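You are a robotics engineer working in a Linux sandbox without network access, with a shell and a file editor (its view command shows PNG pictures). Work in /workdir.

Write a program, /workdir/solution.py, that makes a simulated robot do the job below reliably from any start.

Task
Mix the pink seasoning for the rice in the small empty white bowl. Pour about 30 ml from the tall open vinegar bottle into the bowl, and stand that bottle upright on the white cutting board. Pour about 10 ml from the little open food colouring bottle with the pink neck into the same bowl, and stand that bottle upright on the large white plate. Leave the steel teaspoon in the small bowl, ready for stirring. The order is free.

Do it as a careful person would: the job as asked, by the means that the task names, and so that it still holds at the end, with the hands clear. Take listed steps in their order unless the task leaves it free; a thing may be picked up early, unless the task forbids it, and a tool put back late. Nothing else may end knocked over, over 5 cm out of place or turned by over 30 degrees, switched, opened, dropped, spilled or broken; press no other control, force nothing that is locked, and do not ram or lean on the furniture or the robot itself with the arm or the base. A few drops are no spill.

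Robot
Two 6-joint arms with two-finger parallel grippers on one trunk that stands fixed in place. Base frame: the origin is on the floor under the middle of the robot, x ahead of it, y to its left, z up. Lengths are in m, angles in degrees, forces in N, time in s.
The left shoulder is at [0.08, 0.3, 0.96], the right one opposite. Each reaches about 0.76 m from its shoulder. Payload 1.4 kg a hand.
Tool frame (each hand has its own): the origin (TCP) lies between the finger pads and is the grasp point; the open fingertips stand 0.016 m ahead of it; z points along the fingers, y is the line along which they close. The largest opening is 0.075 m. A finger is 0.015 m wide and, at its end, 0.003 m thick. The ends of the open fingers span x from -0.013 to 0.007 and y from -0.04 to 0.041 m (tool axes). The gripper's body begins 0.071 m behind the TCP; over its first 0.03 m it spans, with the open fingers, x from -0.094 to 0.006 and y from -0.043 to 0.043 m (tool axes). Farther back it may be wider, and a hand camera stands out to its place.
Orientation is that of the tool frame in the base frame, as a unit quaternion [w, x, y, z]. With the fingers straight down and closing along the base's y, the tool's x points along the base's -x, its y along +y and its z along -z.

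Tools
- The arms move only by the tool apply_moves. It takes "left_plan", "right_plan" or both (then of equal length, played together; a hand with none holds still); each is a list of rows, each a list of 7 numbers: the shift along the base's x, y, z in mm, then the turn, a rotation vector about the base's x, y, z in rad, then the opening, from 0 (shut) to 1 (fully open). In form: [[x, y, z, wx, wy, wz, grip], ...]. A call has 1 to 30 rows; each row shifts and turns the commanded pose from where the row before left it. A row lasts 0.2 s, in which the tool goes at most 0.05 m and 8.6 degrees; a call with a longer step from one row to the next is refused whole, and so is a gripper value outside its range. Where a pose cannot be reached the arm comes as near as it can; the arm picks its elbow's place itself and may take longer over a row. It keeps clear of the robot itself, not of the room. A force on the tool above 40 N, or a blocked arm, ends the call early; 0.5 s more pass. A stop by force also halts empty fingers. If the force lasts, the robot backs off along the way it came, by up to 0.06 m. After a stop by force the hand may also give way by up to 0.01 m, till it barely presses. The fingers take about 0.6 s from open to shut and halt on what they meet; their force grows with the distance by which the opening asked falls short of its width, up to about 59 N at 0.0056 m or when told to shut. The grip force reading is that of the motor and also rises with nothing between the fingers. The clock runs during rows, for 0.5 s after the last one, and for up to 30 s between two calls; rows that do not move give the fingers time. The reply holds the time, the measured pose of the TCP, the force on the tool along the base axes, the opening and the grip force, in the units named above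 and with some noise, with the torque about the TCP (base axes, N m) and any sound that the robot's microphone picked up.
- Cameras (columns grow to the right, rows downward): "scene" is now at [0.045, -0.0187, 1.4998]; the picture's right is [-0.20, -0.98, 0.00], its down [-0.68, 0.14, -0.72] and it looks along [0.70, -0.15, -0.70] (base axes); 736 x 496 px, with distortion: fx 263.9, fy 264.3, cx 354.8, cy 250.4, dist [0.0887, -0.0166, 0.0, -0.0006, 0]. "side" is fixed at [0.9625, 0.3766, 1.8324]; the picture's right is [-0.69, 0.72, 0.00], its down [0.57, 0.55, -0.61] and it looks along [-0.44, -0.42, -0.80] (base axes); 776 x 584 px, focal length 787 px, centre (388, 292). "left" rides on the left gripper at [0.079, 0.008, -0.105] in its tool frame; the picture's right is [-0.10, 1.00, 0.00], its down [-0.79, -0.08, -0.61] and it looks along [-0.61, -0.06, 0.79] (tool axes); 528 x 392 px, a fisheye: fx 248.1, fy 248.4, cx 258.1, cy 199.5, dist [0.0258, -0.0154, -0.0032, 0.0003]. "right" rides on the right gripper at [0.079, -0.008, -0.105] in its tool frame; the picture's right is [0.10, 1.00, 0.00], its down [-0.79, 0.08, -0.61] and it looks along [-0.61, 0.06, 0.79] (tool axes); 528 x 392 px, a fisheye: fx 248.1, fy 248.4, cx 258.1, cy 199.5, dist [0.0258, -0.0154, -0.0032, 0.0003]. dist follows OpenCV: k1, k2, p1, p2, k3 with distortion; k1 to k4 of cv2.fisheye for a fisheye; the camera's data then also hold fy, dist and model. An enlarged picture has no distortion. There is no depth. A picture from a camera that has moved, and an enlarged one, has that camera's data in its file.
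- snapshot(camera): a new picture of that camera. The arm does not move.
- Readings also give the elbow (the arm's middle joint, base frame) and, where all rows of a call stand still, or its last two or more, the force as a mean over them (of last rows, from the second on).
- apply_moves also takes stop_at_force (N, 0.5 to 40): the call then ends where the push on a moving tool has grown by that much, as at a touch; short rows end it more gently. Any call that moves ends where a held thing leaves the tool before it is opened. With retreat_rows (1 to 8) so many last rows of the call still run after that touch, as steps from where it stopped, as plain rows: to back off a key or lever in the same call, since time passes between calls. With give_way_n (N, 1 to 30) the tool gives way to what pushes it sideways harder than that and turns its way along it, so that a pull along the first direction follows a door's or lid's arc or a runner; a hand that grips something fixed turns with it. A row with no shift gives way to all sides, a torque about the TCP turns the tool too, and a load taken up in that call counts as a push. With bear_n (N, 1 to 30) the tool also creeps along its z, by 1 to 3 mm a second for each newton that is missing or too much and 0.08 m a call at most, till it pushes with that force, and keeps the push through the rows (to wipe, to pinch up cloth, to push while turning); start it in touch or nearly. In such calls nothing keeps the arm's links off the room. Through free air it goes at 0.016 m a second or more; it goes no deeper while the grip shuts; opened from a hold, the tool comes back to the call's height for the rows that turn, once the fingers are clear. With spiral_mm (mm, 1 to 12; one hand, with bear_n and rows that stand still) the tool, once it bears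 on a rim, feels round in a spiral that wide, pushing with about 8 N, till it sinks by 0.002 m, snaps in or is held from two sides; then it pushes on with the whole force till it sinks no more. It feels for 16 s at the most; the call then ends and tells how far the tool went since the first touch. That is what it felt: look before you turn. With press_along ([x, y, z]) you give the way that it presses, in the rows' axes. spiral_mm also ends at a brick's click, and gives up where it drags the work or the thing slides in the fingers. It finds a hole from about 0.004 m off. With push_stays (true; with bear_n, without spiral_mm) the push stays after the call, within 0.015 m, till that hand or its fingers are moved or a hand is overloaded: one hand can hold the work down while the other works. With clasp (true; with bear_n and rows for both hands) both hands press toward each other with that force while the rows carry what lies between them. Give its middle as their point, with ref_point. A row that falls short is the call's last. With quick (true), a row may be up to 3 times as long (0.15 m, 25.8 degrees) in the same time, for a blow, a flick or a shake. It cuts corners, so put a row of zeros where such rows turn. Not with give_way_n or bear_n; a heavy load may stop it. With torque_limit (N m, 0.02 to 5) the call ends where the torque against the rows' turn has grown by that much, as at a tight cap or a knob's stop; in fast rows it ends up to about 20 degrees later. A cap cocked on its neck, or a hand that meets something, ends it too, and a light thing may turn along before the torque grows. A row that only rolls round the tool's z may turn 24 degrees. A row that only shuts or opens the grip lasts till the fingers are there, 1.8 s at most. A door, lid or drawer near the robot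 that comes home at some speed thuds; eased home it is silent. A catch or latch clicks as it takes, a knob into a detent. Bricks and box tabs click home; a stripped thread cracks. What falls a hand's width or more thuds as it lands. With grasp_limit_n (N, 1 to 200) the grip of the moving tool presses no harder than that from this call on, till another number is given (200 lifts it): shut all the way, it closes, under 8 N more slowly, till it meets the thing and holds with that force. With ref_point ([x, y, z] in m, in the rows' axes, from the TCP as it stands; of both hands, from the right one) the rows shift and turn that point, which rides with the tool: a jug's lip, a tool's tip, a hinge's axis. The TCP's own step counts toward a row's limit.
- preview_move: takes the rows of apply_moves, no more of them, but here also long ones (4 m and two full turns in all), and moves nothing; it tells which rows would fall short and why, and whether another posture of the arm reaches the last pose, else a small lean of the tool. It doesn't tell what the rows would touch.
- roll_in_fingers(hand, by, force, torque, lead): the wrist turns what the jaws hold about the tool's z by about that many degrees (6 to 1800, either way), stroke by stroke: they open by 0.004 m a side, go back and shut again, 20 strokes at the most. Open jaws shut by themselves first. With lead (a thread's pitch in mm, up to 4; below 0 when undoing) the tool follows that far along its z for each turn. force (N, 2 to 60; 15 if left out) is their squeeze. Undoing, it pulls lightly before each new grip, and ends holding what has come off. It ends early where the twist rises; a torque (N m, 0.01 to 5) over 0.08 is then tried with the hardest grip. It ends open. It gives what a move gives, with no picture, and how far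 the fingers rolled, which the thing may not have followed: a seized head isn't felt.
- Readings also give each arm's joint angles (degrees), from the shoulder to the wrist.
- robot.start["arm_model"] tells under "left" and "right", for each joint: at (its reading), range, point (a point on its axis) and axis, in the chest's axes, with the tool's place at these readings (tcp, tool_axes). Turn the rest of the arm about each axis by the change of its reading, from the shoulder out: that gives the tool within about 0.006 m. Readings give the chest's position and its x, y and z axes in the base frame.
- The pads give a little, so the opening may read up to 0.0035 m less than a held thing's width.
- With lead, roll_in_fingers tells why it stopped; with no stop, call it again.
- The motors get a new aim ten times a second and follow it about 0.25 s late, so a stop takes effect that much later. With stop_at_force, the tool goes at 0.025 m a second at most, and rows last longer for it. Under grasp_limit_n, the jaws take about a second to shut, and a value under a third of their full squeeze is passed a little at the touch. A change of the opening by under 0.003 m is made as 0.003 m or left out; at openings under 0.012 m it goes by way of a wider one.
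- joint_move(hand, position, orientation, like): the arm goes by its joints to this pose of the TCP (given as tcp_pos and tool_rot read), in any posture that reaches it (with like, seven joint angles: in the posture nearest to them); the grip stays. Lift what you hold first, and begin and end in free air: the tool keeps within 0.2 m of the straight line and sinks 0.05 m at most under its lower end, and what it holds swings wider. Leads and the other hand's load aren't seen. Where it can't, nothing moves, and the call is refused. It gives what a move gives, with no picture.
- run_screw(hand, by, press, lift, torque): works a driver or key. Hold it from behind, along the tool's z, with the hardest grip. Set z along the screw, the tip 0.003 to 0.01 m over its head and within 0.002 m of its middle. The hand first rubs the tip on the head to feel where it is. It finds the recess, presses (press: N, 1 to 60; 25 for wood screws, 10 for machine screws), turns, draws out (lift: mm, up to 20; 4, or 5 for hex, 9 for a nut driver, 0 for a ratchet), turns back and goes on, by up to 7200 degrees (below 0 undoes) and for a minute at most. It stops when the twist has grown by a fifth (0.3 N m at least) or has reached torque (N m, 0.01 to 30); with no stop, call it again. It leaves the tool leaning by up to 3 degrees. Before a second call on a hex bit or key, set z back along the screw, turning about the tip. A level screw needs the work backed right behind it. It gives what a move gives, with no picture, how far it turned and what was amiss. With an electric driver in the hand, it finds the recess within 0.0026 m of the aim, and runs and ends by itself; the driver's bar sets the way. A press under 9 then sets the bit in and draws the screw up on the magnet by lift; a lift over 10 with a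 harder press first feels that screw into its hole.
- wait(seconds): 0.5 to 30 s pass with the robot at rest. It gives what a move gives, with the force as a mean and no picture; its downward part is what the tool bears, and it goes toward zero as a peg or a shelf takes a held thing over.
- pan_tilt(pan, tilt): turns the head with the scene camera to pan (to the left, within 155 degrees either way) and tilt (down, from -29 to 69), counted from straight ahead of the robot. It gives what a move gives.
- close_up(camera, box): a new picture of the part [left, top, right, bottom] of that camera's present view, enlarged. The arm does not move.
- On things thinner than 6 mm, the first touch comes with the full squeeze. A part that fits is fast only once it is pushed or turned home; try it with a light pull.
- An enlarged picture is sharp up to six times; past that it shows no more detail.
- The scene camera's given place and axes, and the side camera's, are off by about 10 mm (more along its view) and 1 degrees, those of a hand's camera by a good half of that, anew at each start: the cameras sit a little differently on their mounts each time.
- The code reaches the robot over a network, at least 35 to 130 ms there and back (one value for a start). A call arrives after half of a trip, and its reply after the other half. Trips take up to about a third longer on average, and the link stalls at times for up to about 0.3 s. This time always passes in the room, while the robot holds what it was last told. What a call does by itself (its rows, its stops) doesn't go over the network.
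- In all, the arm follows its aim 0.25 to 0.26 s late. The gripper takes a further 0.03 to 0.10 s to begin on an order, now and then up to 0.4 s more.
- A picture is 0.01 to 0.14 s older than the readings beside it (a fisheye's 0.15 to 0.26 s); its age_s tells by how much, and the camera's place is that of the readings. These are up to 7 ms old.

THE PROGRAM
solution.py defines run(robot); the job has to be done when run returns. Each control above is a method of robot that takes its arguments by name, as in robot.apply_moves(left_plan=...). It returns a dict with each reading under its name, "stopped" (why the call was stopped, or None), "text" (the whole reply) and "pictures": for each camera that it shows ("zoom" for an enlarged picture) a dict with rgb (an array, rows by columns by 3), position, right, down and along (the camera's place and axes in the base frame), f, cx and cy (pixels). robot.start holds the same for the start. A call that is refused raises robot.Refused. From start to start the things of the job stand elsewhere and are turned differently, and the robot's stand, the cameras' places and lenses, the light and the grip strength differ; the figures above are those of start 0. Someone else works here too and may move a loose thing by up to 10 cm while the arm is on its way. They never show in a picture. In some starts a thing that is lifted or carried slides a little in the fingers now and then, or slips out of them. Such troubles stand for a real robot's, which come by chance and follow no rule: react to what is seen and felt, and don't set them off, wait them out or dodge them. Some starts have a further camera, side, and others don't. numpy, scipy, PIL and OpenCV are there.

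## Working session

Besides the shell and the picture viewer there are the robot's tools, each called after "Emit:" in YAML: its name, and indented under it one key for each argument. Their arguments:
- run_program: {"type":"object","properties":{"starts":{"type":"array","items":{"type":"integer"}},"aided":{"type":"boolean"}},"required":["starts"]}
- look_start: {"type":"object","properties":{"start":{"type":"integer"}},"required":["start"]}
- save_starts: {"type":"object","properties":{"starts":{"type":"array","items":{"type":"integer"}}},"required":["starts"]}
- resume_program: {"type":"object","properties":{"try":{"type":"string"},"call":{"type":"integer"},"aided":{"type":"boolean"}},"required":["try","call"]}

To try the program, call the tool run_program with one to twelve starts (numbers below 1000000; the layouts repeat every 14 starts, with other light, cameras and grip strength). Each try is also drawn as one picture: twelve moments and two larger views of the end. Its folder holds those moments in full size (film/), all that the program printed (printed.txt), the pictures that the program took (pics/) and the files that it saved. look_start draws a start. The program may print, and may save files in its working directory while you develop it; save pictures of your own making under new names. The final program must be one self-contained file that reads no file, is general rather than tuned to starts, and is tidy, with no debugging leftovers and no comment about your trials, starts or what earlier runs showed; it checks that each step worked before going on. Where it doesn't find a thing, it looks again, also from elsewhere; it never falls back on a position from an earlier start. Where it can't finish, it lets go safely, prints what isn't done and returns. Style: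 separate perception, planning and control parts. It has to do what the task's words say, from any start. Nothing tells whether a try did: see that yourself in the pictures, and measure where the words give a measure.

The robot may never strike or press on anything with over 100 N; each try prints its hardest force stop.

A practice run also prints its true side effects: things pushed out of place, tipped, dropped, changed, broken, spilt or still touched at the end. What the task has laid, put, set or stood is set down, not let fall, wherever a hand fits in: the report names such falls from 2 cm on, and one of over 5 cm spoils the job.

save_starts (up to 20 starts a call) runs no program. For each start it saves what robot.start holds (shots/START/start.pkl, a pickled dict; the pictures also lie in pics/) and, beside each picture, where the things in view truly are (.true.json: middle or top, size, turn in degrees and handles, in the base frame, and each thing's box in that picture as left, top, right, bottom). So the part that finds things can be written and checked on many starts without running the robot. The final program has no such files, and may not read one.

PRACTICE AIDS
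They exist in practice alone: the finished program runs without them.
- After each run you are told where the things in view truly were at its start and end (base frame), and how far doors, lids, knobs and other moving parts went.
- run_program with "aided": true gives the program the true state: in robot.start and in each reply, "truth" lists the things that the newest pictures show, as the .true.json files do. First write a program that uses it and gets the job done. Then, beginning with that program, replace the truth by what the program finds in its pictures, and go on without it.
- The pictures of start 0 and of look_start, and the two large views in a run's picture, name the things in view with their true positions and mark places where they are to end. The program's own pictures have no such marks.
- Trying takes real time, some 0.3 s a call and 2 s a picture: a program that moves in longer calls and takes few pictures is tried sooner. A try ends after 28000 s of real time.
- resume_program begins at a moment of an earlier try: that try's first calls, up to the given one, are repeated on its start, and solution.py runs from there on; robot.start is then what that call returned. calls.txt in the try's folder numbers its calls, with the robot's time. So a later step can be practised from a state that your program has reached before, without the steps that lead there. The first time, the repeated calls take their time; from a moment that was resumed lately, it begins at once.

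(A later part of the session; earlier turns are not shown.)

```bash
cd /workdir/dev; cat parts/00_head.py parts/10_geometry.py; cat parts/20_perception.py | head -420
```

```text
"""Mix the pink rice seasoning: dose two bottles into the bowl, put them away, add the spoon.

Parts: the things, geometry, perception, planning, control and the job itself.
Lengths are in m, angles in degrees, volumes in ml. Poses are 4x4 matrices, and most functions
take whole stacks of them.
"""
from dataclasses import dataclass, replace

import cv2
import numpy as np
from numpy.linalg import inv, norm
from scipy.ndimage import gaussian_filter1d, map_coordinates
from scipy.spatial.transform import Rotation


class Setback(Exception):
    """A step did not work; the job looks again and repeats it."""


class GiveUp(Exception):
    """The job cannot be finished."""


# ======================================================================================
# The things
# ======================================================================================

COUNTER = 0.900
BOARD_SIZE, BOARD_TOP = np.array([0.264, 0.380]), 0.011
PLATE_RADIUS, PLATE_RIM, PLATE_FLAT, PLATE_TOP = 0.100, 0.019, 0.058, 0.006
BOWL_RADIUS, BOWL_RIM, BOWL_FLOOR = 0.0583, 0.059, 0.008
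BOWL_INSIDE = np.array([(0.0, 0.0074), (0.016, 0.0075), (0.024, 0.0092), (0.0293, 0.0118), (0.034, 0.0146),
                        (0.0375, 0.0173), (0.040, 0.0197), (0.0431, 0.0236), (0.0453, 0.0277),
                        (0.0486, 0.0345), (0.0520, 0.0470)])  # radius and height
BOWL_BENDS = ((0.0539, 0.0385, (0.28, 0.5)), (0.0422, 0.016, (0.56, 1.3)))  # outside: radius, height, slopes
DARK_FROM = 0.0015  # the pool looks fully dark only where it is deeper than this
SPOON_LENGTH = 0.140


@dataclass(frozen=True)
class Bottle:
    name: str
    radius: float
    height: float
    mouth: float          # radius of the lip
    ring: tuple           # radius and height of the coloured neck ring
    stripes: tuple        # heights of the label's two stripes
    absorbs: int          # the colour channel in which ring and stripes are dark
    weight: float         # N
    squeeze: float        # N
    grips: tuple          # TCP beyond the axis, TCP above the foot, pitch of the tool, cost
    dose: float
    per_degree: float     # ml that each further degree brings above the lip
    drains: float         # the part of that which runs out in one short pour
    goal: str


COLOURING = Bottle(
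    "colouring", radius=0.0153, height=0.086, mouth=0.009, ring=(0.0105, 0.0672), stripes=(0.0168, 0.0417),
    absorbs=1, weight=0.8, squeeze=40, dose=10.0, per_degree=1.5, drains=0.9, goal="plate",
    grips=((-0.003, 0.046, 33, 0), (-0.003, 0.044, 38, 0), (-0.004, 0.051, 29, 0.3), (-0.004, 0.057, 30, 1)))
VINEGAR = Bottle(
    "vinegar", radius=0.029, height=0.198, mouth=0.013, ring=(0.0142, 0.1815), stripes=(0.0326, 0.100),
    absorbs=2, weight=4.5, squeeze=200, dose=30.0, per_degree=22, drains=0.31, goal="board",
    grips=((0.005, 0.094, 16, 0), (0.005, 0.089, 23, 0), (0.005, 0.105, 8, 0.8)))

BOTTLES = {bottle.name: bottle for bottle in (COLOURING, VINEGAR)}
CAPS = {"pink cap": COLOURING, "yellow cap": VINEGAR}

# What a thing takes up, as upright rings in its own frame: x, height, ring radius, thickness.
BULK = {
    "vinegar": [(0, z, 0, t) for z, t in ((0.015, 0.032), (0.04, 0.031), (0.065, 0.031),
                                          (0.09, 0.031), (0.115, 0.030), (0.14, 0.024),
                                          (0.165, 0.018), (0.186, 0.018))],
    "colouring": [(0, z, 0, t) for z, t in ((0.009, 0.018), (0.03, 0.018), (0.05, 0.017),
                                            (0.068, 0.013), (0.079, 0.011))],
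    "bowl": [(0, z, r, 0.005) for r, z in ((0.056, 0.057), (0.054, 0.047), (0.051, 0.036),
                                           (0.047, 0.025), (0.040, 0.015), (0.030, 0.007))],
    "plate": [(0, 0.015, 0.096, 0.005), (0, 0.010, 0.084, 0.006), (0, 0.005, 0.071, 0.006)],
    "spoon": [(0.012, 0.002, 0, 0.012), (0.031, 0.002, 0, 0.013)]
             + [(x, 0.007, 0, 0.007) for x in (0.055, 0.075, 0.095, 0.115, 0.133)],
    "yellow cap": [(0, 0.008, 0.008, 0.010)],
    "pink cap": [(0, 0.008, 0.004, 0.010)],
}


# ======================================================================================
# Geometry
# ======================================================================================

X, Y, Z = range(3)
HANDS = ("left", "right")
SHOULDER = {"left": np.array([0.06, 0.3, 0.96]), "right": np.array([0.06, -0.3, 0.96])}
UPPER_ARM, FOREARM, WRIST, FLANGE = 0.264, (0.245, 0.060), 0.074, (0.044, 0.0, 0.1663)
JOINT_MIN = np.array([-140, -88, 2, -88, -88, -118])
JOINT_MAX = np.array([140, 118, 175, 88, 88, 118])
OPENING = 0.075


def shift(x=0.0, y=0.0, z=0.0):
    offset = np.stack(np.broadcast_arrays(x, y, z), -1)
    pose = np.tile(np.eye(4), offset.shape[:-1] + (1, 1))
    pose[..., :3, 3] = offset
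    return pose


def turn(axis, degrees):
    angle = np.radians(degrees)
    i, j = (axis + 1) % 3, (axis + 2) % 3
    pose = np.tile(np.eye(4), np.shape(angle) + (1, 1))
    pose[..., i, i] = pose[..., j, j] = np.cos(angle)
    pose[..., j, i], pose[..., i, j] = np.sin(angle), -np.sin(angle)
    return pose


LEVEL_TOOL = turn(Y, 90)  # fingers along +x, camera below


def place(pose):
    return pose[..., :3, 3]


def carry(pose, points):
    """The points of a frame, in the frame that its pose is given in."""
    return points @ np.swapaxes(pose[..., :3, :3], -1, -2) + pose[..., None, :3, 3]


def heading(vector):
    return np.degrees(np.arctan2(vector[..., 1], vector[..., 0]))


def tilt(pose):
    return np.degrees(np.arccos(np.clip(pose[..., 2, 2], -1, 1)))


def apart(a, b):
    """Distance of two poses over the counter."""
    return norm(place(a)[..., :2] - place(b)[..., :2], axis=-1)


def step_between(a, b):
    """Shift and rotation vector (rad) that lead from pose a to pose b."""
    return place(b) - place(a), Rotation.from_matrix(b[:3, :3] @ a[:3, :3].T).as_rotvec()


def stepped(pose, move, spin):
    result = shift(*move) @ pose
    result[:3, :3] = Rotation.from_rotvec(spin).as_matrix() @ pose[:3, :3]
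    return result


def circle(radius, z, degrees):
    angle = np.radians(degrees)
    return np.stack(np.broadcast_arrays(radius * np.cos(angle), radius * np.sin(angle), z), -1)


def grid(*axes):
    """All combinations of the given values, one flat array for each axis."""
    return [values.ravel() for values in np.meshgrid(*axes, indexing="ij")]


def on_board(board, points, margin):
    local = carry(inv(board), points)
    return (np.abs(local[..., :2]) < BOARD_SIZE / 2 - margin).all(-1)


def links(hand, joints):
    """Poses of the forearm, the wrist and the tool."""
    q = np.moveaxis(joints, -1, 0)
    forearm = (shift(*SHOULDER[hand]) @ turn(Z, q[0]) @ shift(0.02) @ turn(Y, q[1])
               @ shift(z=UPPER_ARM) @ turn(Y, q[2] - 90))
    wrist = forearm @ shift(FOREARM[0], 0, FOREARM[1]) @ turn(Y, q[3]) @ shift(WRIST)
    return forearm, wrist, wrist @ turn(Z, q[4]) @ turn(X, q[5]) @ LEVEL_TOOL @ shift(*FLANGE)


def joints_for(hand, tool):
    """Joint angles for a tool pose, or for the nearest within reach, and the room left (degrees, or 2 mm)."""
    wrist = place(tool @ inv(shift(*FLANGE))) - SHOULDER[hand]
    yaw = heading(wrist)
    local = turn(Z, -yaw) @ tool @ LEVEL_TOOL.T
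    pitch = np.arctan2(-local[..., 2, 0], local[..., 0, 0])
    swing = np.arcsin(np.clip(local[..., 1, 0], -1, 1))
    roll = np.arctan2(-local[..., 1, 2], local[..., 1, 1])
    out = norm(wrist[..., :2], axis=-1) - 0.02 - WRIST * np.cos(pitch)
    up = wrist[..., 2] + WRIST * np.sin(pitch)
    forearm = np.hypot(*FOREARM)
    spare = UPPER_ARM + forearm - np.hypot(out, up)
    out, up = np.array([out, up]) * (1 + np.minimum(spare - 0.002, 0) / np.hypot(out, up))
    span = np.hypot(out, up)
    cosine = (span ** 2 + UPPER_ARM ** 2 - forearm ** 2) / (2 * span * UPPER_ARM)
    rise = np.arctan2(up, out) + np.arccos(np.clip(cosine, -1, 1))
    dip = (np.arctan2(FOREARM[1], FOREARM[0])
           - np.arctan2(up - UPPER_ARM * np.sin(rise), out - UPPER_ARM * np.cos(rise)))
    joints = np.stack([yaw, *np.degrees([np.pi / 2 - rise, dip + rise, pitch - dip, swing, roll])], -1)
    room = np.minimum(joints - JOINT_MIN, JOINT_MAX - joints).min(-1)
    return joints, np.minimum(room, spare * 500)


def hand_balls(opening):
    """Balls (x, y, z, radius) in the tool frame that cover the gripper and its camera."""
    finger = ((0, 0.011, 0.005), (-0.003, 0, 0.007), (-0.002, -0.015, 0.008), (-0.018, -0.015, 0.008),
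              (-0.004, -0.032, 0.011), (-0.033, -0.03, 0.008), (-0.006, -0.052, 0.015),
              (-0.03, -0.052, 0.013), (-0.055, -0.05, 0.011), (-0.082, -0.055, 0.009))
    return np.array([(x, side * (opening / 2 + 0.8 * r), z, r) for side in (1, -1) for x, z, r in finger]
                    + [(x, y, -0.076, 0.015) for x in (-0.083, -0.057, -0.031, -0.005)
                       for y in (-0.032, 0, 0.032)]
                    + [(-0.044, 0, z, 0.034) for z in (-0.105, -0.14, -0.175)]
                    + [(x, 0, -0.12, 0.011) for x in (0, 0.02, 0.04, 0.06)]
                    + [(0.087, 0, -0.116, 0.021)])


FINGER_EDGE = np.array([(-0.005, 0, 0.016), (-0.049, 0, -0.031), (-0.093, 0, -0.051)])
WRIST_BALLS = np.array([(0, 0, 0.055, 0.042), (-0.04, 0, 0.01, 0.04), (-WRIST, 0, 0, 0.045)])
FOREARM_BALLS = np.array([(FOREARM[0] * t, 0, FOREARM[1] * t, 0.045) for t in (0, 0.2, 0.4, 0.6, 0.8)])


# ======================================================================================
# Perception
# ======================================================================================

class View:
    """A picture with its camera: lens data, and the camera's pose (x right, y down, z ahead)."""

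    def __init__(self, picture, pose=None):
        self.picture = picture
        self.rgb = np.asarray(picture["rgb"], np.float32)
        self.focal = np.array([picture["f"], picture.get("fy", picture["f"])], float)
        self.centre = np.array([picture["cx"], picture["cy"]], float)
        self.pose = self.given_pose(picture) if pose is None else pose

    @staticmethod
    def given_pose(picture):
        pose = shift(*picture["position"])
        axes = np.array([picture["right"], picture["down"], picture["along"]], float)
        pose[:3, :3] = Rotation.from_matrix(axes.T).as_matrix()
        return pose

    def pixels(self, points):
        local = (points - place(self.pose)) @ self.pose[:3, :3]
        aside, ahead = local[..., :2], local[..., 2:]
        k = self.picture.get("dist")
        if self.picture.get("model") == "fisheye":
            out = np.maximum(norm(aside, axis=-1, keepdims=True), 1e-9)
            angle = np.arctan2(out, ahead)
            flat = aside / out * angle * np.polyval([*k[::-1], 1], angle ** 2)
        else:
            flat = aside / np.maximum(ahead, 1e-3)
            if k is not None:
                flat = flat * np.polyval([k[4], k[1], k[0], 1], (flat ** 2).sum(-1, keepdims=True))
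        return flat * self.focal + self.centre

    def shows(self, pixels):
        return ((pixels > 1) & (pixels < np.subtract(self.rgb.shape[1::-1], 2))).all(-1)

    def sample(self, image, points):
        """The values of an image of this view at the given points of the room."""
        pixels = self.pixels(points)
        return map_coordinates(image, (pixels[..., 1], pixels[..., 0]), order=1, mode="nearest")

    def box_round(self, points):
        """The box round these points, cut to the picture."""
        pixels = self.pixels(points).reshape(-1, 2)
        size = np.array(self.rgb.shape[1::-1])
        low = np.clip(pixels.min(0), 0, size - 24)
        return [int(value) for value in (*low, *np.clip(pixels.max(0), low + 24, size))]


def joined(views, focal=900.0):
    """One picture from enlarged parts of the same camera's view."""
    corners = np.array([(np.array([(0, 0), view.rgb.shape[1::-1]]) - view.centre) / view.focal for view in views])
    low, high = corners[:, 0].min(0) * focal, corners[:, 1].max(0) * focal
    size = tuple(int(value) for value in high - low)
    total = np.zeros((*size[::-1], 4), np.float32)
    for view in views:
        scale = focal / view.focal
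        matrix = np.c_[np.diag(scale), -low - view.centre * scale]
        inside = np.pad(np.ones(np.subtract(view.rgb.shape[:2], 2), np.float32), 1)
        weight = cv2.distanceTransform(inside.astype(np.uint8), cv2.DIST_L1, 3)[..., None]
        total += cv2.warpAffine(np.concatenate([view.rgb * weight, weight], -1), matrix, size)
    rgb = total[..., :3] / np.maximum(total[..., 3:], 1e-3)
    return View({"rgb": rgb, "f": focal, "cx": -low[0], "cy": -low[1]}, views[0].pose)


# ---- general tools: find a shape roughly in a plan view, then fit its lines exactly ----

def brightness(view):
    return np.log(view.rgb.mean(-1) + 10)


def tint(view, absorbed):
    """How much darker one colour channel is than both others: green for pink, blue for yellow."""
    others = np.delete(view.rgb, absorbed, -1).min(-1)
    return np.log((others + 30) / (view.rgb[..., absorbed] + 30))


def best_of(matches):
    return max(matches, key=lambda match: match[0])


def blurred(image, cells):
    return cv2.GaussianBlur(image, (0, 0), cells)


class PlanView:
    """What a camera sees on one level, laid out as a map of a part of the counter."""

    def __init__(self, view, z, area, margin, cell):
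        self.cell = cell
        x, y = (np.arange(low - margin, high + margin, cell) for low, high in area.T)
        self.points = np.stack(np.broadcast_arrays(x[:, None], y, z), -1)
        self.searched = ((self.points[..., :2] >= area[0]) & (self.points[..., :2] <= area[1])).all(-1)
        self.pixels = view.pixels(self.points).astype(np.float32)
        self.inside = view.shows(self.pixels)

    def of(self, image):
        return cv2.remap(image, self.pixels, None, cv2.INTER_LINEAR, borderMode=cv2.BORDER_REPLICATE)

    def best_match(self, evidence, parts, turns=(0,)):
        """The score and pose at which the weakest part of a shape fits best.

        A part is two sets of points: where there should be evidence, and where there should not.
        """
        half = int(max(norm(points, axis=1).max() for part in parts for points in part) / self.cell) + 2
        evidence = evidence.astype(np.float32)
        best = -np.inf, None
        for angle in turns:
            score = np.where(self.searched, np.inf, -1)
            for part in parts:
                kernel = np.zeros((2 * half + 1,) * 2, np.float32)
                for points, sign in zip(part, (1, -1)):
                    cells = np.rint(carry(turn(Z, angle), points)[:, :2] / self.cell).astype(int) + half
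                    np.add.at(kernel, tuple(cells.T), sign / len(points))
                score = np.minimum(score, cv2.filter2D(evidence, -1, kernel, borderType=cv2.BORDER_CONSTANT))
            index = np.unravel_index(score.argmax(), score.shape)
            if score[index] > best[0]:
                best = score[index], shift(*self.points[index][:2], COUNTER) @ turn(Z, angle)
        return best


@dataclass
class Lines:
    """Lines on a thing, in its frame: points and their directions.

    With a width they are stripes brighter than both sides; without, edges brighter on the left.
    """
    points: np.ndarray
    directions: np.ndarray
    width: float = 0.0
    contrast: float = 0.02

    @staticmethod
    def arcs(radius, z, degrees, *look):
        return Lines(circle(radius, z, degrees), circle(1, 0, degrees + 90), *look)


def trace(view, images, lines, pose, reach):
    """Looks across each point of the lines: where the line truly is, its normal, and if it was found.

    At each point the image counts in which the line is clearest.
    """
    points = carry(pose, lines.points)
    pixels = view.pixels(points)
    along = view.pixels(points + 1e-4 * lines.directions @ pose[:3, :3].T) - pixels
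    scale = norm(view.pixels(points + 1e-4 * view.pose[:3, 1]) - pixels, axis=-1, keepdims=True) / 1e-4
    normals = along[:, ::-1] * [-1, 1] / norm(along, axis=-1, keepdims=True) * scale
    step = 0.0002
    side = max(int(lines.width / step), 4)
    offsets = np.arange(-int(reach / step) - side, int(reach / step) + side + 1) * step
    across = pixels[:, None] + normals[:, None] * offsets[:, None]
    values = [map_coordinates(image, (across[..., 1], across[..., 0]), order=1, mode="nearest") for image in images]
    values = gaussian_filter1d(values, side / 3)
    before, middle, after = values[..., :-2 * side], values[..., side:-side], values[..., 2 * side:]
    response = (middle - np.maximum(before, after) if lines.width else before - after).max(0)
    offsets = offsets[side:-side]
    best = (response * (1 - 0.4 * (offsets / reach) ** 2)).argmax(1)
    near = np.abs(offsets - offsets[best, None]) < side * step
    peak = np.maximum(response - 0.6 * response[np.arange(len(best)), best, None], 0) * near + 1e-12
    offset = (peak * offsets).sum(1) / peak.sum(1)
    found = (response[np.arange(len(best)), best] > lines.contrast) & view.shows(pixels)
    return pixels + normals * offset[:, None], normals / scale ** 2, found


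def nudged(pose, change):
    """The pose shifted (m) and turned (degrees) in its own frame."""
    return pose @ stepped(np.eye(4), change[:3], np.radians(change[3:]))


def robust_fit(misses, values, noise, outlier):
    """Values that make the misses small. Each value is expected within about 1 of zero."""
    unit = np.eye(len(values))
    for _ in range(6):
        miss = misses(values)
        slopes = np.array([(misses(values + 1e-4 * step) - miss) / 1e-4 for step in unit])
        weighted = slopes / (1 + (miss / outlier) ** 2) ** 2 / noise ** 2
        values = values - np.linalg.solve(weighted @ slopes.T + unit, weighted @ miss + values)
    return values


def fit_lines(view, images, lines_at, start, spread, reaches, expected=None):
    """Fits a thing's pose to its lines. Gives the pose and, line by line, which points were seen.

    The spread tells how far each of the six freedoms may plausibly lie from the expected pose.
    """
    expected = start if expected is None else expected
    move, spin = step_between(np.eye(4), inv(expected) @ start)
    spread = np.asarray(spread, float)
    change = np.r_[move, np.degrees(spin)] / np.maximum(spread, 1e-9) * (spread > 0)
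    for reach in reaches:
        pose = nudged(expected, change * spread)
        traces = [(lines.points, *trace(view, images, lines, pose, reach)) for lines in lines_at(pose)]
        points, targets, normals, found = (np.concatenate(column) for column in zip(*traces))

        def misses(values):
            pixels = view.pixels(carry(nudged(expected, values * spread), points))
            return ((pixels - targets) * normals).sum(-1) * found

        change = robust_fit(misses, change, 0.0004, reach / 2)
    seen = found & (np.abs(misses(change)) < reaches[-1] / 2)
    return nudged(expected, change * spread), np.split(seen, np.cumsum([len(part[0]) for part in traces])[:-1])


# ---- the things, as the scene camera sees them ----

WORK_AREA = np.array([(0.30, -0.55), (0.80, 0.55)])

ROUND = np.arange(0, 360, 10)


def area_round(pose, reach):
    return place(pose)[:2] + np.array([[-reach], [reach]])


def rim_lines(radius, z):
    return Lines.arcs(radius, z, np.arange(0, 360, 4.0))


def board_lines():
    x, y = BOARD_SIZE / 2
    part = np.linspace(-0.85, 0.85, 24)
    sides = [(turn(Z, angle), out, long) for angle, out, long in ((0, x, y), (90, y, x), (180, x, y), (270, y, x))]
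    points = [carry(side, place(shift(out, part * long, BOARD_TOP))) for side, out, long in sides]
    return Lines(np.concatenate(points), np.repeat([side[:3, 1] for side, _, _ in sides], len(part), 0))


OUTLINES = {"bowl": rim_lines(BOWL_RADIUS, BOWL_RIM), "plate": rim_lines(PLATE_RADIUS, PLATE_RIM),
            "board": board_lines()}


def outline(name, eye, pose):
    """The edge of the board, plate or bowl; of the bowl also its body, as far as it stands out below the rim."""
    eye, lines = carry(inv(pose), eye[None])[0], [OUTLINES[name]]
    for radius, z, slopes in BOWL_BENDS if name == "bowl" else ():
        limits = np.arccos(np.clip((radius + np.multiply(slopes, eye[2] - z)) / norm(eye[:2]), -1, 1))
        arc = np.degrees(np.linspace(*limits, 8))
        lines.append(Lines.arcs(radius, z, heading(eye) + np.r_[arc, -arc]))
    return lines


def whiteness(view, name):
    """Images that set a white thing off from its ground; the bowl is a little blue as well."""
    light, blue = brightness(view), np.log((view.rgb[..., 2] + 10) / (view.rgb[..., 0] + 10))
    return [light, light + 2 * blue] if name == "bowl" else [light]


def fit_outline(view, name, pose, spread, reaches):
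    """How much of an outline is seen close to a pose, and where exactly."""
    pose, seen = fit_lines(view, whiteness(view, name), lambda pose: outline(name, place(view.pose), pose),
                           pose, spread, reaches)
    return np.concatenate(seen).mean(), pose


def on_counter(view, name, pose):
    """The pose on the counter that lies on the same line of sight."""
    height = OUTLINES[name].points[0, 2]
    eye, sight = place(view.pose), place(pose @ shift(z=height)) - place(view.pose)
    middle = eye + sight * (COUNTER + height - eye[2]) / sight[2]
    return shift(*middle[:2], COUNTER) @ turn(Z, heading(pose[:3, 0]))


def find_outline(view, name, area):
    """The board, plate or bowl, by its outline. The camera's distance is not taken for exact."""
    lines, lights = OUTLINES[name], whiteness(view, name)
    size, height = norm(lines.points[0, :2]), lines.points[0, 2]
    fits = []
    for nearer in (-0.018, 0.0, 0.018, 0.036):
        plan = PlanView(view, COUNTER + height + nearer, area, size + 0.05, 0.001 + size / 45)
        inward = np.cross([0, 0, 1], lines.directions) * 1.5 * plan.cell
        for light in lights:
            relief = blurred(plan.of(light), 0.8) - blurred(plan.of(light), 3)
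            pose = plan.best_match(np.tanh(relief / 0.025), [(lines.points + inward, lines.points - inward)],
                                   np.arange(-90, 90, 2.5) if name == "board" else (0,))[1]
            fits.append(fit_outline(view, name, shift(z=nearer) @ pose, (0.03, 0.03, 0.02, 0, 0, 10),
                                    (4 * plan.cell, 0.006, 0.004 if name == "bowl" else 0.006)))
    seen, pose = best_of(fits)
    return seen, on_counter(view, name, pose)


def find_ring(view, bottle, area, foot):
    """An upright bottle with its foot at the given height, by its neck ring."""
    radius, height = bottle.ring
    plan = PlanView(view, foot + height, area, 0.03, 0.001)
    colour = blurred(plan.of(tint(view, bottle.absorbs)), 0.8)
    thin = cv2.morphologyEx(colour, cv2.MORPH_TOPHAT, np.ones((9, 9), np.uint8))
    beside = np.r_[circle(radius - 0.006, 0, ROUND), circle(radius + 0.006, 0, ROUND)]
    score, pose = plan.best_match(np.tanh(thin / 0.2), [(circle(radius, 0, ROUND), beside)])
    return score, shift(z=foot - COUNTER) @ pose


def find_cap(view, bottle, area, hidden):
    plan = PlanView(view, COUNTER + 0.012, area, 0.035, 0.002)
    colour = np.tanh(np.maximum(plan.of(tint(view, bottle.absorbs)), 0) / 0.4) * (plan.of(hidden) == 0)
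    top = np.r_[circle(0.4 * bottle.mouth, 0, ROUND), circle(bottle.mouth, 0, ROUND)]
    return plan.best_match(colour, [(top, circle(bottle.mouth + 0.016, 0, ROUND))])


def spoon_parts():
    """Both flanks of the scoop, the handle and its end, about the middle of the spoon."""
    x, y = grid(np.arange(-0.016, SPOON_LENGTH + 0.018, 0.001), np.arange(-0.03, 0.0301, 0.001))
    scoop = (np.hypot((x - 0.022) / 0.022, y / 0.0145) - 1) * 0.0145
    handle = np.hypot(x - np.clip(x, 0.04, SPOON_LENGTH - 0.003), y) - 0.003
    clear = (np.minimum(scoop, handle) > 0.006) & (np.minimum(scoop, handle) < 0.014)
    parts = [((scoop < 0) & (side * y > 0.005), clear & (x < 0.065)) for side in (1, -1)]
    parts += [((handle < 0) & (x > 0.05), clear & (x > 0.05)),
              ((handle < 0) & (x > 0.11), clear & (x > SPOON_LENGTH))]
    points = place(shift(x - SPOON_LENGTH / 2, y))
    return [(points[on], points[off]) for on, off in parts]


def covered(view, things):
    """Where in the picture these things are."""
    mask = np.zeros(view.rgb.shape[:2], np.uint8)
    for name in things:
        points = (OUTLINES[name].points * 1.05 if name == "board" else
                  np.concatenate([circle(r + thickness + 0.002, z, ROUND) for _, z, r, thickness in BULK[name]]))
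        pixels = np.clip(view.pixels(carry(things[name], points)), -4000, 4000)
        cv2.fillConvexPoly(mask, cv2.convexHull(pixels.astype(np.int32)), 1)
    return mask


def find_spoon(view, area, hidden, turns=range(0, 360, 6)):
    """The spoon on the counter, by its glints and dark reflections on the even grey ground."""
    plan = PlanView(view, COUNTER + 0.006, area, SPOON_LENGTH / 2 + 0.02, 0.0015)
    light = plan.of(blurred(brightness(view), 0.5))
    glitter = np.sqrt(blurred((blurred(light, 0.5) - blurred(light, 1.6)) ** 2, 1))
    ground = np.log(cv2.medianBlur(plan.of(view.rgb).astype(np.uint8), 31) + 10.0)
    ground -= np.median(ground[plan.searched & plan.inside], 0)
    bare = (np.ptp(ground, axis=-1) < 0.1) & (ground.mean(-1) > -0.6) & (plan.of(hidden) == 0) & plan.inside
    glitter /= np.clip(5 * np.median(glitter[plan.searched]), 0.015, 0.04)
    score, pose = plan.best_match(np.where(bare, np.tanh(glitter), 0.35), spoon_parts(), turns)
    return score, pose @ shift(-SPOON_LENGTH / 2)


def refit_outline(view, name, pose, free=False):
    """Follows an outline from a known pose. If free, distance and tilt are fitted too,
    which takes out the camera's own error."""
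    spread = (0.02, 0.02, 0.02, 0.7, 0.7, 0) if free else (0.005, 0.005, 0.001, 0, 0, 1)
    return fit_outline(view, name, pose, spread, (0.006, 0.003, 0.0015 if name == "bowl" else 0.003))


def spoon_leans_in(view, bowl):
    """How clearly a handle is seen to rise from within the bowl and over its rim."""
    light = brightness(view)
    per_mm = 0.001 * view.focal[0] / norm(place(bowl) - place(view.pose))
    relief = np.abs(blurred(light, 0.3 * per_mm) - blurred(light, 1.2 * per_mm))
    evidence = np.tanh(blurred(relief, 0.6 * per_mm) / 0.025)
    toward, aside = grid(np.arange(0, 360, 2), np.arange(-0.03, 0.031, 0.002))
    poses = bowl @ turn(Z, toward) @ shift(-0.02, aside, BOWL_FLOOR + 0.008) @ turn(Y, -35)
    score = np.inf
    for along in (np.arange(0.055, 0.085, 0.003), np.arange(0.1, 0.13, 0.003)):
        on, left, right = (view.sample(evidence, carry(poses, place(shift(along, y)))) for y in (0, 0.009, -0.009))
        score = np.minimum(score, (on - (left + right) / 2).mean(-1))
    return score.max()


def volume_up_to(level):
    z = np.linspace(BOWL_INSIDE[0, 1], level, 400)
    return 1e6 * np.pi * (np.interp(z[1:], *BOWL_INSIDE.T[::-1]) ** 2 * np.diff(z)).sum()


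def pool_volume(view, bowl):
    """The coloured liquid in the bowl, from how far it reaches up the far and side walls. None if unclear."""
    angles = heading(place(bowl) - place(view.pose)) + np.arange(-110, 111, 4)
    radii = np.arange(0.008, BOWL_INSIDE[-1, 0], 0.0001)
    walls = circle(radii, np.interp(radii, *BOWL_INSIDE.T), angles[:, None])
    green = gaussian_filter1d(view.sample(view.rgb[..., 1], carry(bowl, walls)), 2, axis=1)
    profile = np.median(green, 0) / np.percentile(green, 85)
    if profile[:40].mean() > 0.5:
        return 0.0
    near = np.abs(radii - radii[np.argmax(profile > 0.5)]) < 0.004
    shores = []
    for line in green[:, near]:
        steepest = (line[10:] - line[:-10]).argmax() + 5
        darkest = line[:steepest].argmin()
        dry = line[steepest:steepest + 30].max()
        shores.append(radii[near][darkest + np.argmax(line[darkest:] > 0.9 * line[darkest] + 0.1 * dry)])
    across = circle(1, 0, angles)[:, :2]

    def misses(values):
        return np.median(shores) + 0.01 * values[0] + 0.0005 * across @ values[1:] - shores

    values = robust_fit(misses, np.zeros(3), 0.001, 0.0015)
    if profile.max() < 0.5 or (np.abs(misses(values)) < 0.001).mean() < 0.4:
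        return None
    return volume_up_to(np.interp(np.median(shores) + 0.01 * values[0], *BOWL_INSIDE.T) + DARK_FROM)


# ---- the things, as a hand camera sees them; poses are in the tool frame ----

def fingertips(views):
    """Pixels of both fingertips in each of two pictures that differ only in the opening."""
    first, second = (blurred(brightness(view), 1) for view in views)
    change = first - second - np.median(first - second)
    tips = []
    for darker in (-change, change):
        mask = (darker > 0.3 * np.percentile(darker, 98)).astype(np.uint8)
        mask = cv2.morphologyEx(mask, cv2.MORPH_OPEN, np.ones((3, 3), np.uint8))
        _, labels, stats, _ = cv2.connectedComponentsWithStats(mask)
        parts = sorted((top, k) for k, (_, top, _, _, size) in enumerate(stats) if k and size > mask.size / 300)
        tips += sorted((np.nonzero(labels[top:top + 5] == k)[1].mean(), top) for top, k in parts[:2])
    return np.array(tips, float)


def camera_mount(views, widths, nominal):
    """Where the camera truly sits on the hand, from where it sees the fingertips. None if unclear."""
    seen = fingertips(views)
    tips = np.array([(0.006, side * (width / 2 + 0.0017), 0.0155) for width in widths for side in (-1, 1)])
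    spread = np.array([0.007, 0.007, 0.007, 0.7, 0.7, 0.7])
    if seen.shape != (4, 2):
        return None

    def misses(values):
        return (View(views[0].picture, nudged(nominal, values * spread)).pixels(tips) - seen).ravel()

    values = robust_fit(misses, np.zeros(6), 1.0, 100)
    return nudged(nominal, values * spread) if np.abs(misses(values)).max() < 3 and norm(values) < 5 else None
```

```bash
cd /workdir/dev; sed -n 421,640p parts/20_perception.py; cat parts/40_control.py
```

```text
def fingers_in(view, opening):
    """Where in the picture the fingers are."""
    mask = np.zeros(view.rgb.shape[:2], np.uint8)
    x, out, z = np.array([(0.008, -0.002, 0.018), (0.008, 0.006, 0.018), (0.008, -0.002, -0.05),
                          (0.008, 0.03, -0.05), (-0.09, -0.002, -0.05), (-0.05, -0.002, -0.03)]).T
    for side in (1, -1):
        pixels = view.pixels(place(shift(x, side * (opening / 2 + out), z)))
        cv2.fillConvexPoly(mask, cv2.convexHull(pixels.astype(np.int32)), 1)
    return mask


def bottle_lines(bottle, eye, pose):
    """Arcs of the label's two stripes and the neck ring, and the stripes' ends at the outline.

    They are given about the middle of the upper stripe, which is near where the bottle is gripped.
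    Where the palm may hide the near side of the ring, its far side is taken.
    """
    local = carry(inv(pose), eye[None])[0]
    low, ring = np.subtract((bottle.stripes[0], bottle.ring[1]), bottle.stripes[1])
    span = np.degrees(np.arccos(min(bottle.radius / norm(local[:2]), 0.9))) * np.array([-1, 1])
    facing = heading(local) + np.linspace(*(0.85 * span), 24)
    sight = place(pose @ shift(z=ring)) - eye
    behind_palm = sight[0] < 0 and eye[2] - sight[2] * eye[0] / sight[0] < -0.045
    arcs = [Lines.arcs(radius, z, degrees, 0.003, 0.03) for radius, z, degrees in (
        (bottle.radius, low, facing), (bottle.radius, 0, facing), (bottle.ring[0], ring, facing + 180 * behind_palm))]
    ends = [Lines(circle(bottle.radius - 0.0014, z, heading(local) + span), np.array([(0, 0, 1), (0, 0, -1)]))
            for z in (low, 0)]
    return arcs + 4 * ends


def find_bottle(view, bottle, expected, held):
    """How well a bottle's two clearest arcs are seen near where it is expected, and its pose."""
    expected, eye = expected @ shift(z=bottle.stripes[1]), place(view.pose)
    per_mm = 0.001 * view.focal[0] / norm(place(expected) - eye)
    colour = blurred(tint(view, bottle.absorbs), 0.5 * per_mm)
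    thin = cv2.morphologyEx(colour, cv2.MORPH_TOPHAT, np.ones((int(9 * per_mm) | 1,) * 2, np.uint8))
    evidence = blurred(np.tanh(np.maximum(thin - 0.02, 0) / 0.08), 0.8 * per_mm)
    if held:
        x, z, pitch = grid(np.arange(-0.021, 0.022, 0.003), np.arange(-0.05, 0.051, 0.002), np.arange(-36, 37, 2))
        changes, spread = shift(x, 0, z) @ turn(Y, pitch), (0.012, 0.003, 0.03, 2, 15, 0)
    else:
        x, y, z, roll = grid(np.arange(-0.056, 0.057, 0.008), np.arange(-0.06, 0.061, 0.004),
                             np.arange(-0.044, 0.045, 0.002), (-4, 0, 4))
        changes, spread = shift(x, y, z) @ turn(X, roll), (0.03, 0.03, 0.03, 3, 3, 0)
    score = np.exp(-(norm(place(changes), axis=-1) / 0.1) ** 2 - (tilt(changes) / 80) ** 2)
    for lines, floor in zip(bottle_lines(bottle, eye, expected), (0.1, 0.1, 0.4)):
        on, over, under = (carry(expected @ changes, lines.points[1::3] + (0, 0, up)) for up in (0, 0.004, -0.004))
        line = view.sample(evidence, on) - np.maximum(view.sample(evidence, over), view.sample(evidence, under))
        score *= floor + np.where(view.shows(view.pixels(on)), np.maximum(line, 0), 0.15).mean(-1)
    fits, ends = [], place(shift(z=np.array([-0.4, 0.4]) * bottle.height))
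    for _ in range(8):
        start = changes[score.argmax()]
        score[norm(carry(changes, ends) - carry(start, ends), axis=-1).max(-1) < 0.008] = 0
        pose, seen = fit_lines(view, [colour], lambda pose: bottle_lines(bottle, eye, pose), expected @ start, spread,
                               (0.004, 0.003, 0.002, 0.0015), expected)
        arcs = np.mean(seen[:3], 1)
        fits.append((arcs.sum() + np.median(arcs) + 0.5 * np.mean(seen[3:]), np.median(arcs), pose))
    _, seen, pose = best_of(fits)
    return seen, pose @ shift(z=-bottle.stripes[1])


# ---- the cameras ----

CLEAR = {"board": 0.72, "plate": 0.7, "bowl": 0.6, "vinegar": 0.4, "colouring": 0.34,
         "pink cap": 0.36, "yellow cap": 0.36, "spoon": 0.45}  # scores from which a thing counts as seen
HEAD_POSES = ((0, 48), (16, 52), (-16, 52), (0, 42))


class Scene:
    """Where the things are, as the scene camera sees them."""

    def __init__(self, link):
        self.link = link
        self.things = {}
        self.offsets = {}  # from this camera's places to each hand's
        self.wide = self.exact_bowl = None

    def turn_head(self, pan, down):
        self.link.call("pan_tilt", pan=pan, tilt=down)
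        self.wide, self.exact_bowl = View(self.link.snapshot("scene")), None

    def offset(self, hand):
        """A hand that has not looked for itself yet goes by what the other has found."""
        return self.offsets.get(hand, next(iter(self.offsets.values()), np.eye(4)))

    def for_hand(self, hand):
        return {name: self.offset(hand) @ pose for name, pose in self.things.items()}

    def agree(self, hand, name, pose):
        """Takes in that a hand's camera finds the thing at this pose."""
        self.offsets[hand] = shift(*(place(pose) - place(self.things[name]))[:2])

    def support(self, pose):
        """What a bottle at this place stands on, and at which height."""
        if apart(pose, self.things["plate"]) < PLATE_FLAT:
            return "plate", COUNTER + PLATE_TOP
        if on_board(self.things["board"], place(pose)[None], 0.02)[0]:
            return "board", COUNTER + BOARD_TOP
        return "counter", COUNTER

    def enlarge(self, points):
        return View(self.link.close_up("scene", self.wide.box_round(points)))

    def overview(self):
        halves = [[(0.31, a, COUNTER), (0.31, b, COUNTER), (0.96, a, COUNTER), (0.96, b, COUNTER),
                   (0.82, b, COUNTER + 0.22)] for a, b in ((0.52, -0.02), (0.02, -0.52))]
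        return joined([self.enlarge(np.array(corners)) for corners in halves])

    def find(self, view, name, area):
        if name in OUTLINES:
            return find_outline(view, name, area + [(0, 0), (0.1 * (name == "board"), 0)])
        if name in BOTTLES:
            pose = find_ring(view, BOTTLES[name], area, COUNTER)[1]
            foot = self.support(pose)[1] if {"plate", "board"} <= self.things.keys() else COUNTER
            return find_ring(view, BOTTLES[name], area_round(pose, 0.02), foot)
        over = ("bowl", *BOTTLES) if name in CAPS else CLEAR.keys() - {"spoon"}
        hidden = covered(view, {other: self.things[other] for other in over if other in self.things})
        return find_cap(view, CAPS[name], area, hidden) if name in CAPS else find_spoon(view, area, hidden)

    def update(self, view, names, area=WORK_AREA):
        """Finds the named things anew. Gives those that are not seen."""
        unseen = []
        for name in names:
            score, pose = self.find(view, name, area)
            if score > CLEAR[name]:
                self.things[name] = pose
            else:
                unseen.append(name)
        return unseen

    def view_of(self, name):
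        size = norm(OUTLINES[name].points[:, :2], axis=1).max() + 0.025
        return self.enlarge(carry(self.things[name], circle(size, np.array([[0], [0.06]]), ROUND)))

    def check_unmoved(self, name):
        """Makes sure that the board, plate or bowl is still in its place; a part of it may be hidden."""
        view = self.view_of(name)
        seen, pose = refit_outline(view, name, self.things[name], free=True)
        if seen < 0.35 or apart(on_counter(view, name, pose), self.things[name]) > 0.012:
            raise Setback(f"the {name} is not seen where it was")

    def bowl_in_full_view(self):
        view = self.view_of("bowl")
        seen, self.exact_bowl = refit_outline(view, "bowl", self.things["bowl"], free=True)
        if seen < CLEAR["bowl"]:
            raise Setback("the bowl is not in clear view")
        return view

    def pool(self):
        """How much liquid is in the bowl, which has been seen in full view and must not have moved."""
        view = self.view_of("bowl")
        seen, bowl = refit_outline(view, "bowl", self.exact_bowl)
        if seen < 0.3 or apart(bowl, self.exact_bowl) > 0.005:
            raise Setback("the bowl is not seen where it was")
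        return pool_volume(view, bowl)

    def spoon_in_bowl(self):
        self.bowl_in_full_view()
        view = self.enlarge(carry(self.exact_bowl, circle(0.11, np.array([[0], [0.1]]), ROUND)))
        return spoon_leans_in(view, self.exact_bowl) > 0.43


class HandCamera:
    """The camera on an arm's hand."""

    def __init__(self, link, arm):
        self.link, self.arm = link, arm
        picture = link.snapshot(arm.hand)
        self.wide = View(picture, inv(arm.reading()) @ View.given_pose(picture))

    def look(self, points=None):
        """A view in the tool frame: enlarged round the points, if they fill only a part of it."""
        box = None if points is None else self.wide.box_round(points)
        if box is None or box[3] - box[1] > 290:
            return View(self.link.snapshot(self.arm.hand), self.wide.pose)
        return View(self.link.close_up(self.arm.hand, box), self.wide.pose)

    def look_at_fingertips(self):
        return self.look(place(shift(*grid((-0.03, 0.03), (-0.065, 0.065), (-0.01, 0.03)))))

    def calibrate(self, views, widths):
        mount = camera_mount(views, widths, self.wide.pose)
        self.wide.pose = self.wide.pose if mount is None else mount
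        return mount is not None

    def room_view(self):
        """A view in the base frame, and where the fingers are in it."""
        view = self.look()
        return View(view.picture, self.arm.pose() @ view.pose), fingers_in(view, self.arm.width())

    def bottle(self, bottle, expected, held, margin=0.02):
        """The bottle's pose in the tool frame."""
        for extra in (margin, margin + 0.018):
            side = bottle.radius + extra
            frame = place(shift(0, *grid((-side, side), (bottle.stripes[0] - extra, bottle.ring[1] + extra))))
            seen, pose = find_bottle(self.look(carry(expected, frame)), bottle, expected, held)
            if seen > 0.55:
                return pose
        raise Setback(f"the {self.arm.hand} hand's camera does not find the {bottle.name} bottle")

    def spoon(self, expected):
        """The pose of the spoon on the counter, in the base frame."""
        view, hidden = self.room_view()
        score, pose = find_spoon(view, area_round(expected @ shift(SPOON_LENGTH / 2), 0.04), hidden,
                                 heading(expected[:3, 0]) + np.arange(-18, 19, 2))
        if score < 0.32:
            raise Setback("the spoon is not where it was")
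        return pose


# ======================================================================================
# Control
# ======================================================================================

ROW_TIME, ROW_SHIFT, ROW_TURN, MOST_ROWS = 0.2, 0.047, np.radians(8.0), 30
JOINT_STIFFNESS = np.array([80, 80, 80, 12, 12, 12])  # N m / rad
BRISK, STEADY, GENTLE = (0.20, 36), (0.13, 24), (0.05, 10)  # m/s and degrees/s


class Link:
    """The robot's controls, and its latest readings."""

    def __init__(self, robot):
        self.robot, self.readings = robot, dict(robot.start)

    def call(self, name, **arguments):
        try:
            reply = getattr(self.robot, name)(**arguments)
        except self.robot.Refused as refusal:
            raise Setback(f"{name} was refused: {refusal}") from refusal
        self.readings.update(reply)
        return reply

    def wait(self, seconds):
        self.call("wait", seconds=seconds)

    def snapshot(self, camera):
        return self.call("snapshot", camera=camera)["pictures"][camera]

    def close_up(self, camera, box):
        return self.call("close_up", camera=camera, box=box)["pictures"]["zoom"]


def paced(way, pace):
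    """One pose for each row along way(t), t from 0 to 1, starting and ending softly."""
    t = np.linspace(0, 1, 61)
    poses = way(t)
    steps = [step_between(a, b) for a, b in zip(poses, poses[1:])]
    seconds = np.cumsum([0] + [max(norm(move) / pace[0], np.degrees(norm(spin)) / pace[1], 1e-6)
                               for move, spin in steps])
    ramp = min(0.6, seconds[-1])
    rows = int(np.ceil((seconds[-1] + ramp) / ROW_TIME))
    middle = (np.arange(rows) + 0.5) / rows * (seconds[-1] + ramp)
    done = np.cumsum(np.minimum(np.minimum(middle, middle[::-1]) / ramp, 1))
    return way(np.interp(done / done[-1] * seconds[-1], seconds, t))


def straight(start, goal):
    move, spin = step_between(start, goal)
    return lambda t: np.array([stepped(start, move * part, spin * part) for part in t])


class Arm:
    """Moves one hand. It makes up for the sag of the soft joints and for a skewed wrist reading."""

    def __init__(self, link, hand):
        self.link, self.hand = link, hand
        self.skew, self.rise = np.eye(4), 0.0  # how the hand is truly turned and raised from its reading
        self.bias = np.zeros((2, 3))           # shift and turn that make up for friction
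        self.aim = self.command = self.reading()
        self.grip = min(self.width() / OPENING, 1.0)
        self.load, self.weight = None, 0.0

    def reading(self):
        w, x, y, z = self.link.readings[f"{self.hand}_tool_rot"]
        pose = shift(*self.link.readings[f"{self.hand}_tcp_pos"])
        pose[:3, :3] = Rotation.from_quat([x, y, z, w]).as_matrix()
        return pose

    def pose(self):
        return shift(z=self.rise) @ self.reading() @ self.skew

    def width(self):
        return self.link.readings[f"{self.hand}_width"]

    def learn(self, point, height, up=None):
        """Takes in the true height of a point, and which way is truly up; both in the tool frame."""
        before = self.pose()
        if up is not None:
            self.skew = self.skew @ stepped(np.eye(4), np.zeros(3), np.cross(up, before[2, :3]))
        self.rise += height - place(self.pose() @ shift(*point))[2]
        self.aim = self.aim @ inv(before) @ self.pose()

    def commands(self, poses, weights):
        """What to ask of the arm so that it comes to these poses under the load's weight."""
        poses = np.array([stepped(pose, *self.bias) for pose in shift(z=-self.rise) @ poses @ inv(self.skew)])
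        joints = joints_for(self.hand, poses)[0]
        moved = links(self.hand, joints[:, None] + 0.01 * np.eye(7, 6))[2]
        levers = (moved[:, :6, 2, 3] - moved[:, 6:, 2, 3]) / np.radians(0.01)
        return links(self.hand, joints + np.degrees(levers * weights[:, None] / JOINT_STIFFNESS))[2]

    def follow(self, poses, weight=None, **options):
        """Goes through the poses, one a row, while the weight borne changes to the one given."""
        weight = self.weight if weight is None else weight
        rows = []
        for command in self.commands(poses, np.linspace(self.weight, weight, len(poses) + 1)[1:]):
            move, spin = step_between(self.command, command)
            parts = int(max(norm(move) / ROW_SHIFT, norm(spin) / ROW_TURN)) + 1
            rows += [[*(move * 1000 / parts).tolist(), *(spin / parts).tolist(), self.grip]] * parts
            self.command = command
        self.aim, self.weight = poses[-1], weight
        for first in range(0, len(rows), MOST_ROWS):
            plan = {f"{self.hand}_plan": rows[first:first + MOST_ROWS]}
            stopped = self.link.call("apply_moves", **plan, **options)["stopped"]
            if stopped:
                self.resume(f"stopped: {stopped}")
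        move, spin = step_between(self.aim, self.pose())
        if norm(move) > 0.04 or norm(spin) > np.radians(12):
            self.resume("did not reach its aim")

    def resume(self, reason):
        """Goes on from where the hand is, and breaks off the step."""
        self.command, self.aim, self.bias = self.reading(), self.pose(), np.zeros((2, 3))
        raise Setback(f"the {self.hand} arm {reason}")

    def move(self, goal, pace=STEADY, **options):
        self.follow(paced(straight(self.aim, goal), pace), **options)

    def travel(self, corners, pace):
        def way(t):
            joints = [np.interp(t, np.linspace(0, 1, len(corners)), column) for column in corners.T]
            return links(self.hand, np.stack(joints, -1))[2]
        self.follow(paced(way, pace))

    def settle(self):
        """Takes out what friction leaves between the hand and its aim. For free air only."""
        for _ in range(2):
            move, spin = step_between(self.aim, self.pose())
            if norm(move) < 0.003 and norm(spin) < np.radians(1):
                return
            self.bias -= 0.85 * np.array([move, spin])
            self.follow(np.array([self.aim] * 2))

    def trim(self):
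        """Makes up in the moves to come for how far friction has left the hand beside its aim."""
        move = place(self.pose()) - place(self.aim)
        if norm(move) > 0.003:
            self.bias[0] -= 0.85 * move

    def set_fingers(self, width, **options):
        self.grip = float(np.clip(width / OPENING, 0, 1))
        self.follow(np.array([self.aim] * 2), **options)

    def bear(self, weight):
        self.follow(np.array([self.aim] * 4), weight=weight)

    def unload(self):
        """After a touch: stops pressing, and lets the ground bear what is held."""
        pressed = self.pose()[2, 3] - self.aim[2, 3]
        self.move(shift(z=pressed - 0.004) @ self.aim, (0.015, 10), weight=0.0)

    def lower_to_touch(self, goal):
        """Sinks to the goal and on, until something holds the hand up. Tells whether it did."""
        self.move(shift(z=-0.004) @ goal, GENTLE)
        for _ in range(8):
            if self.pose()[2, 3] - self.aim[2, 3] > 0.011:
                return True
            self.follow(np.array([shift(z=-0.002) @ self.aim, shift(z=-0.004) @ self.aim]))
        return False
```

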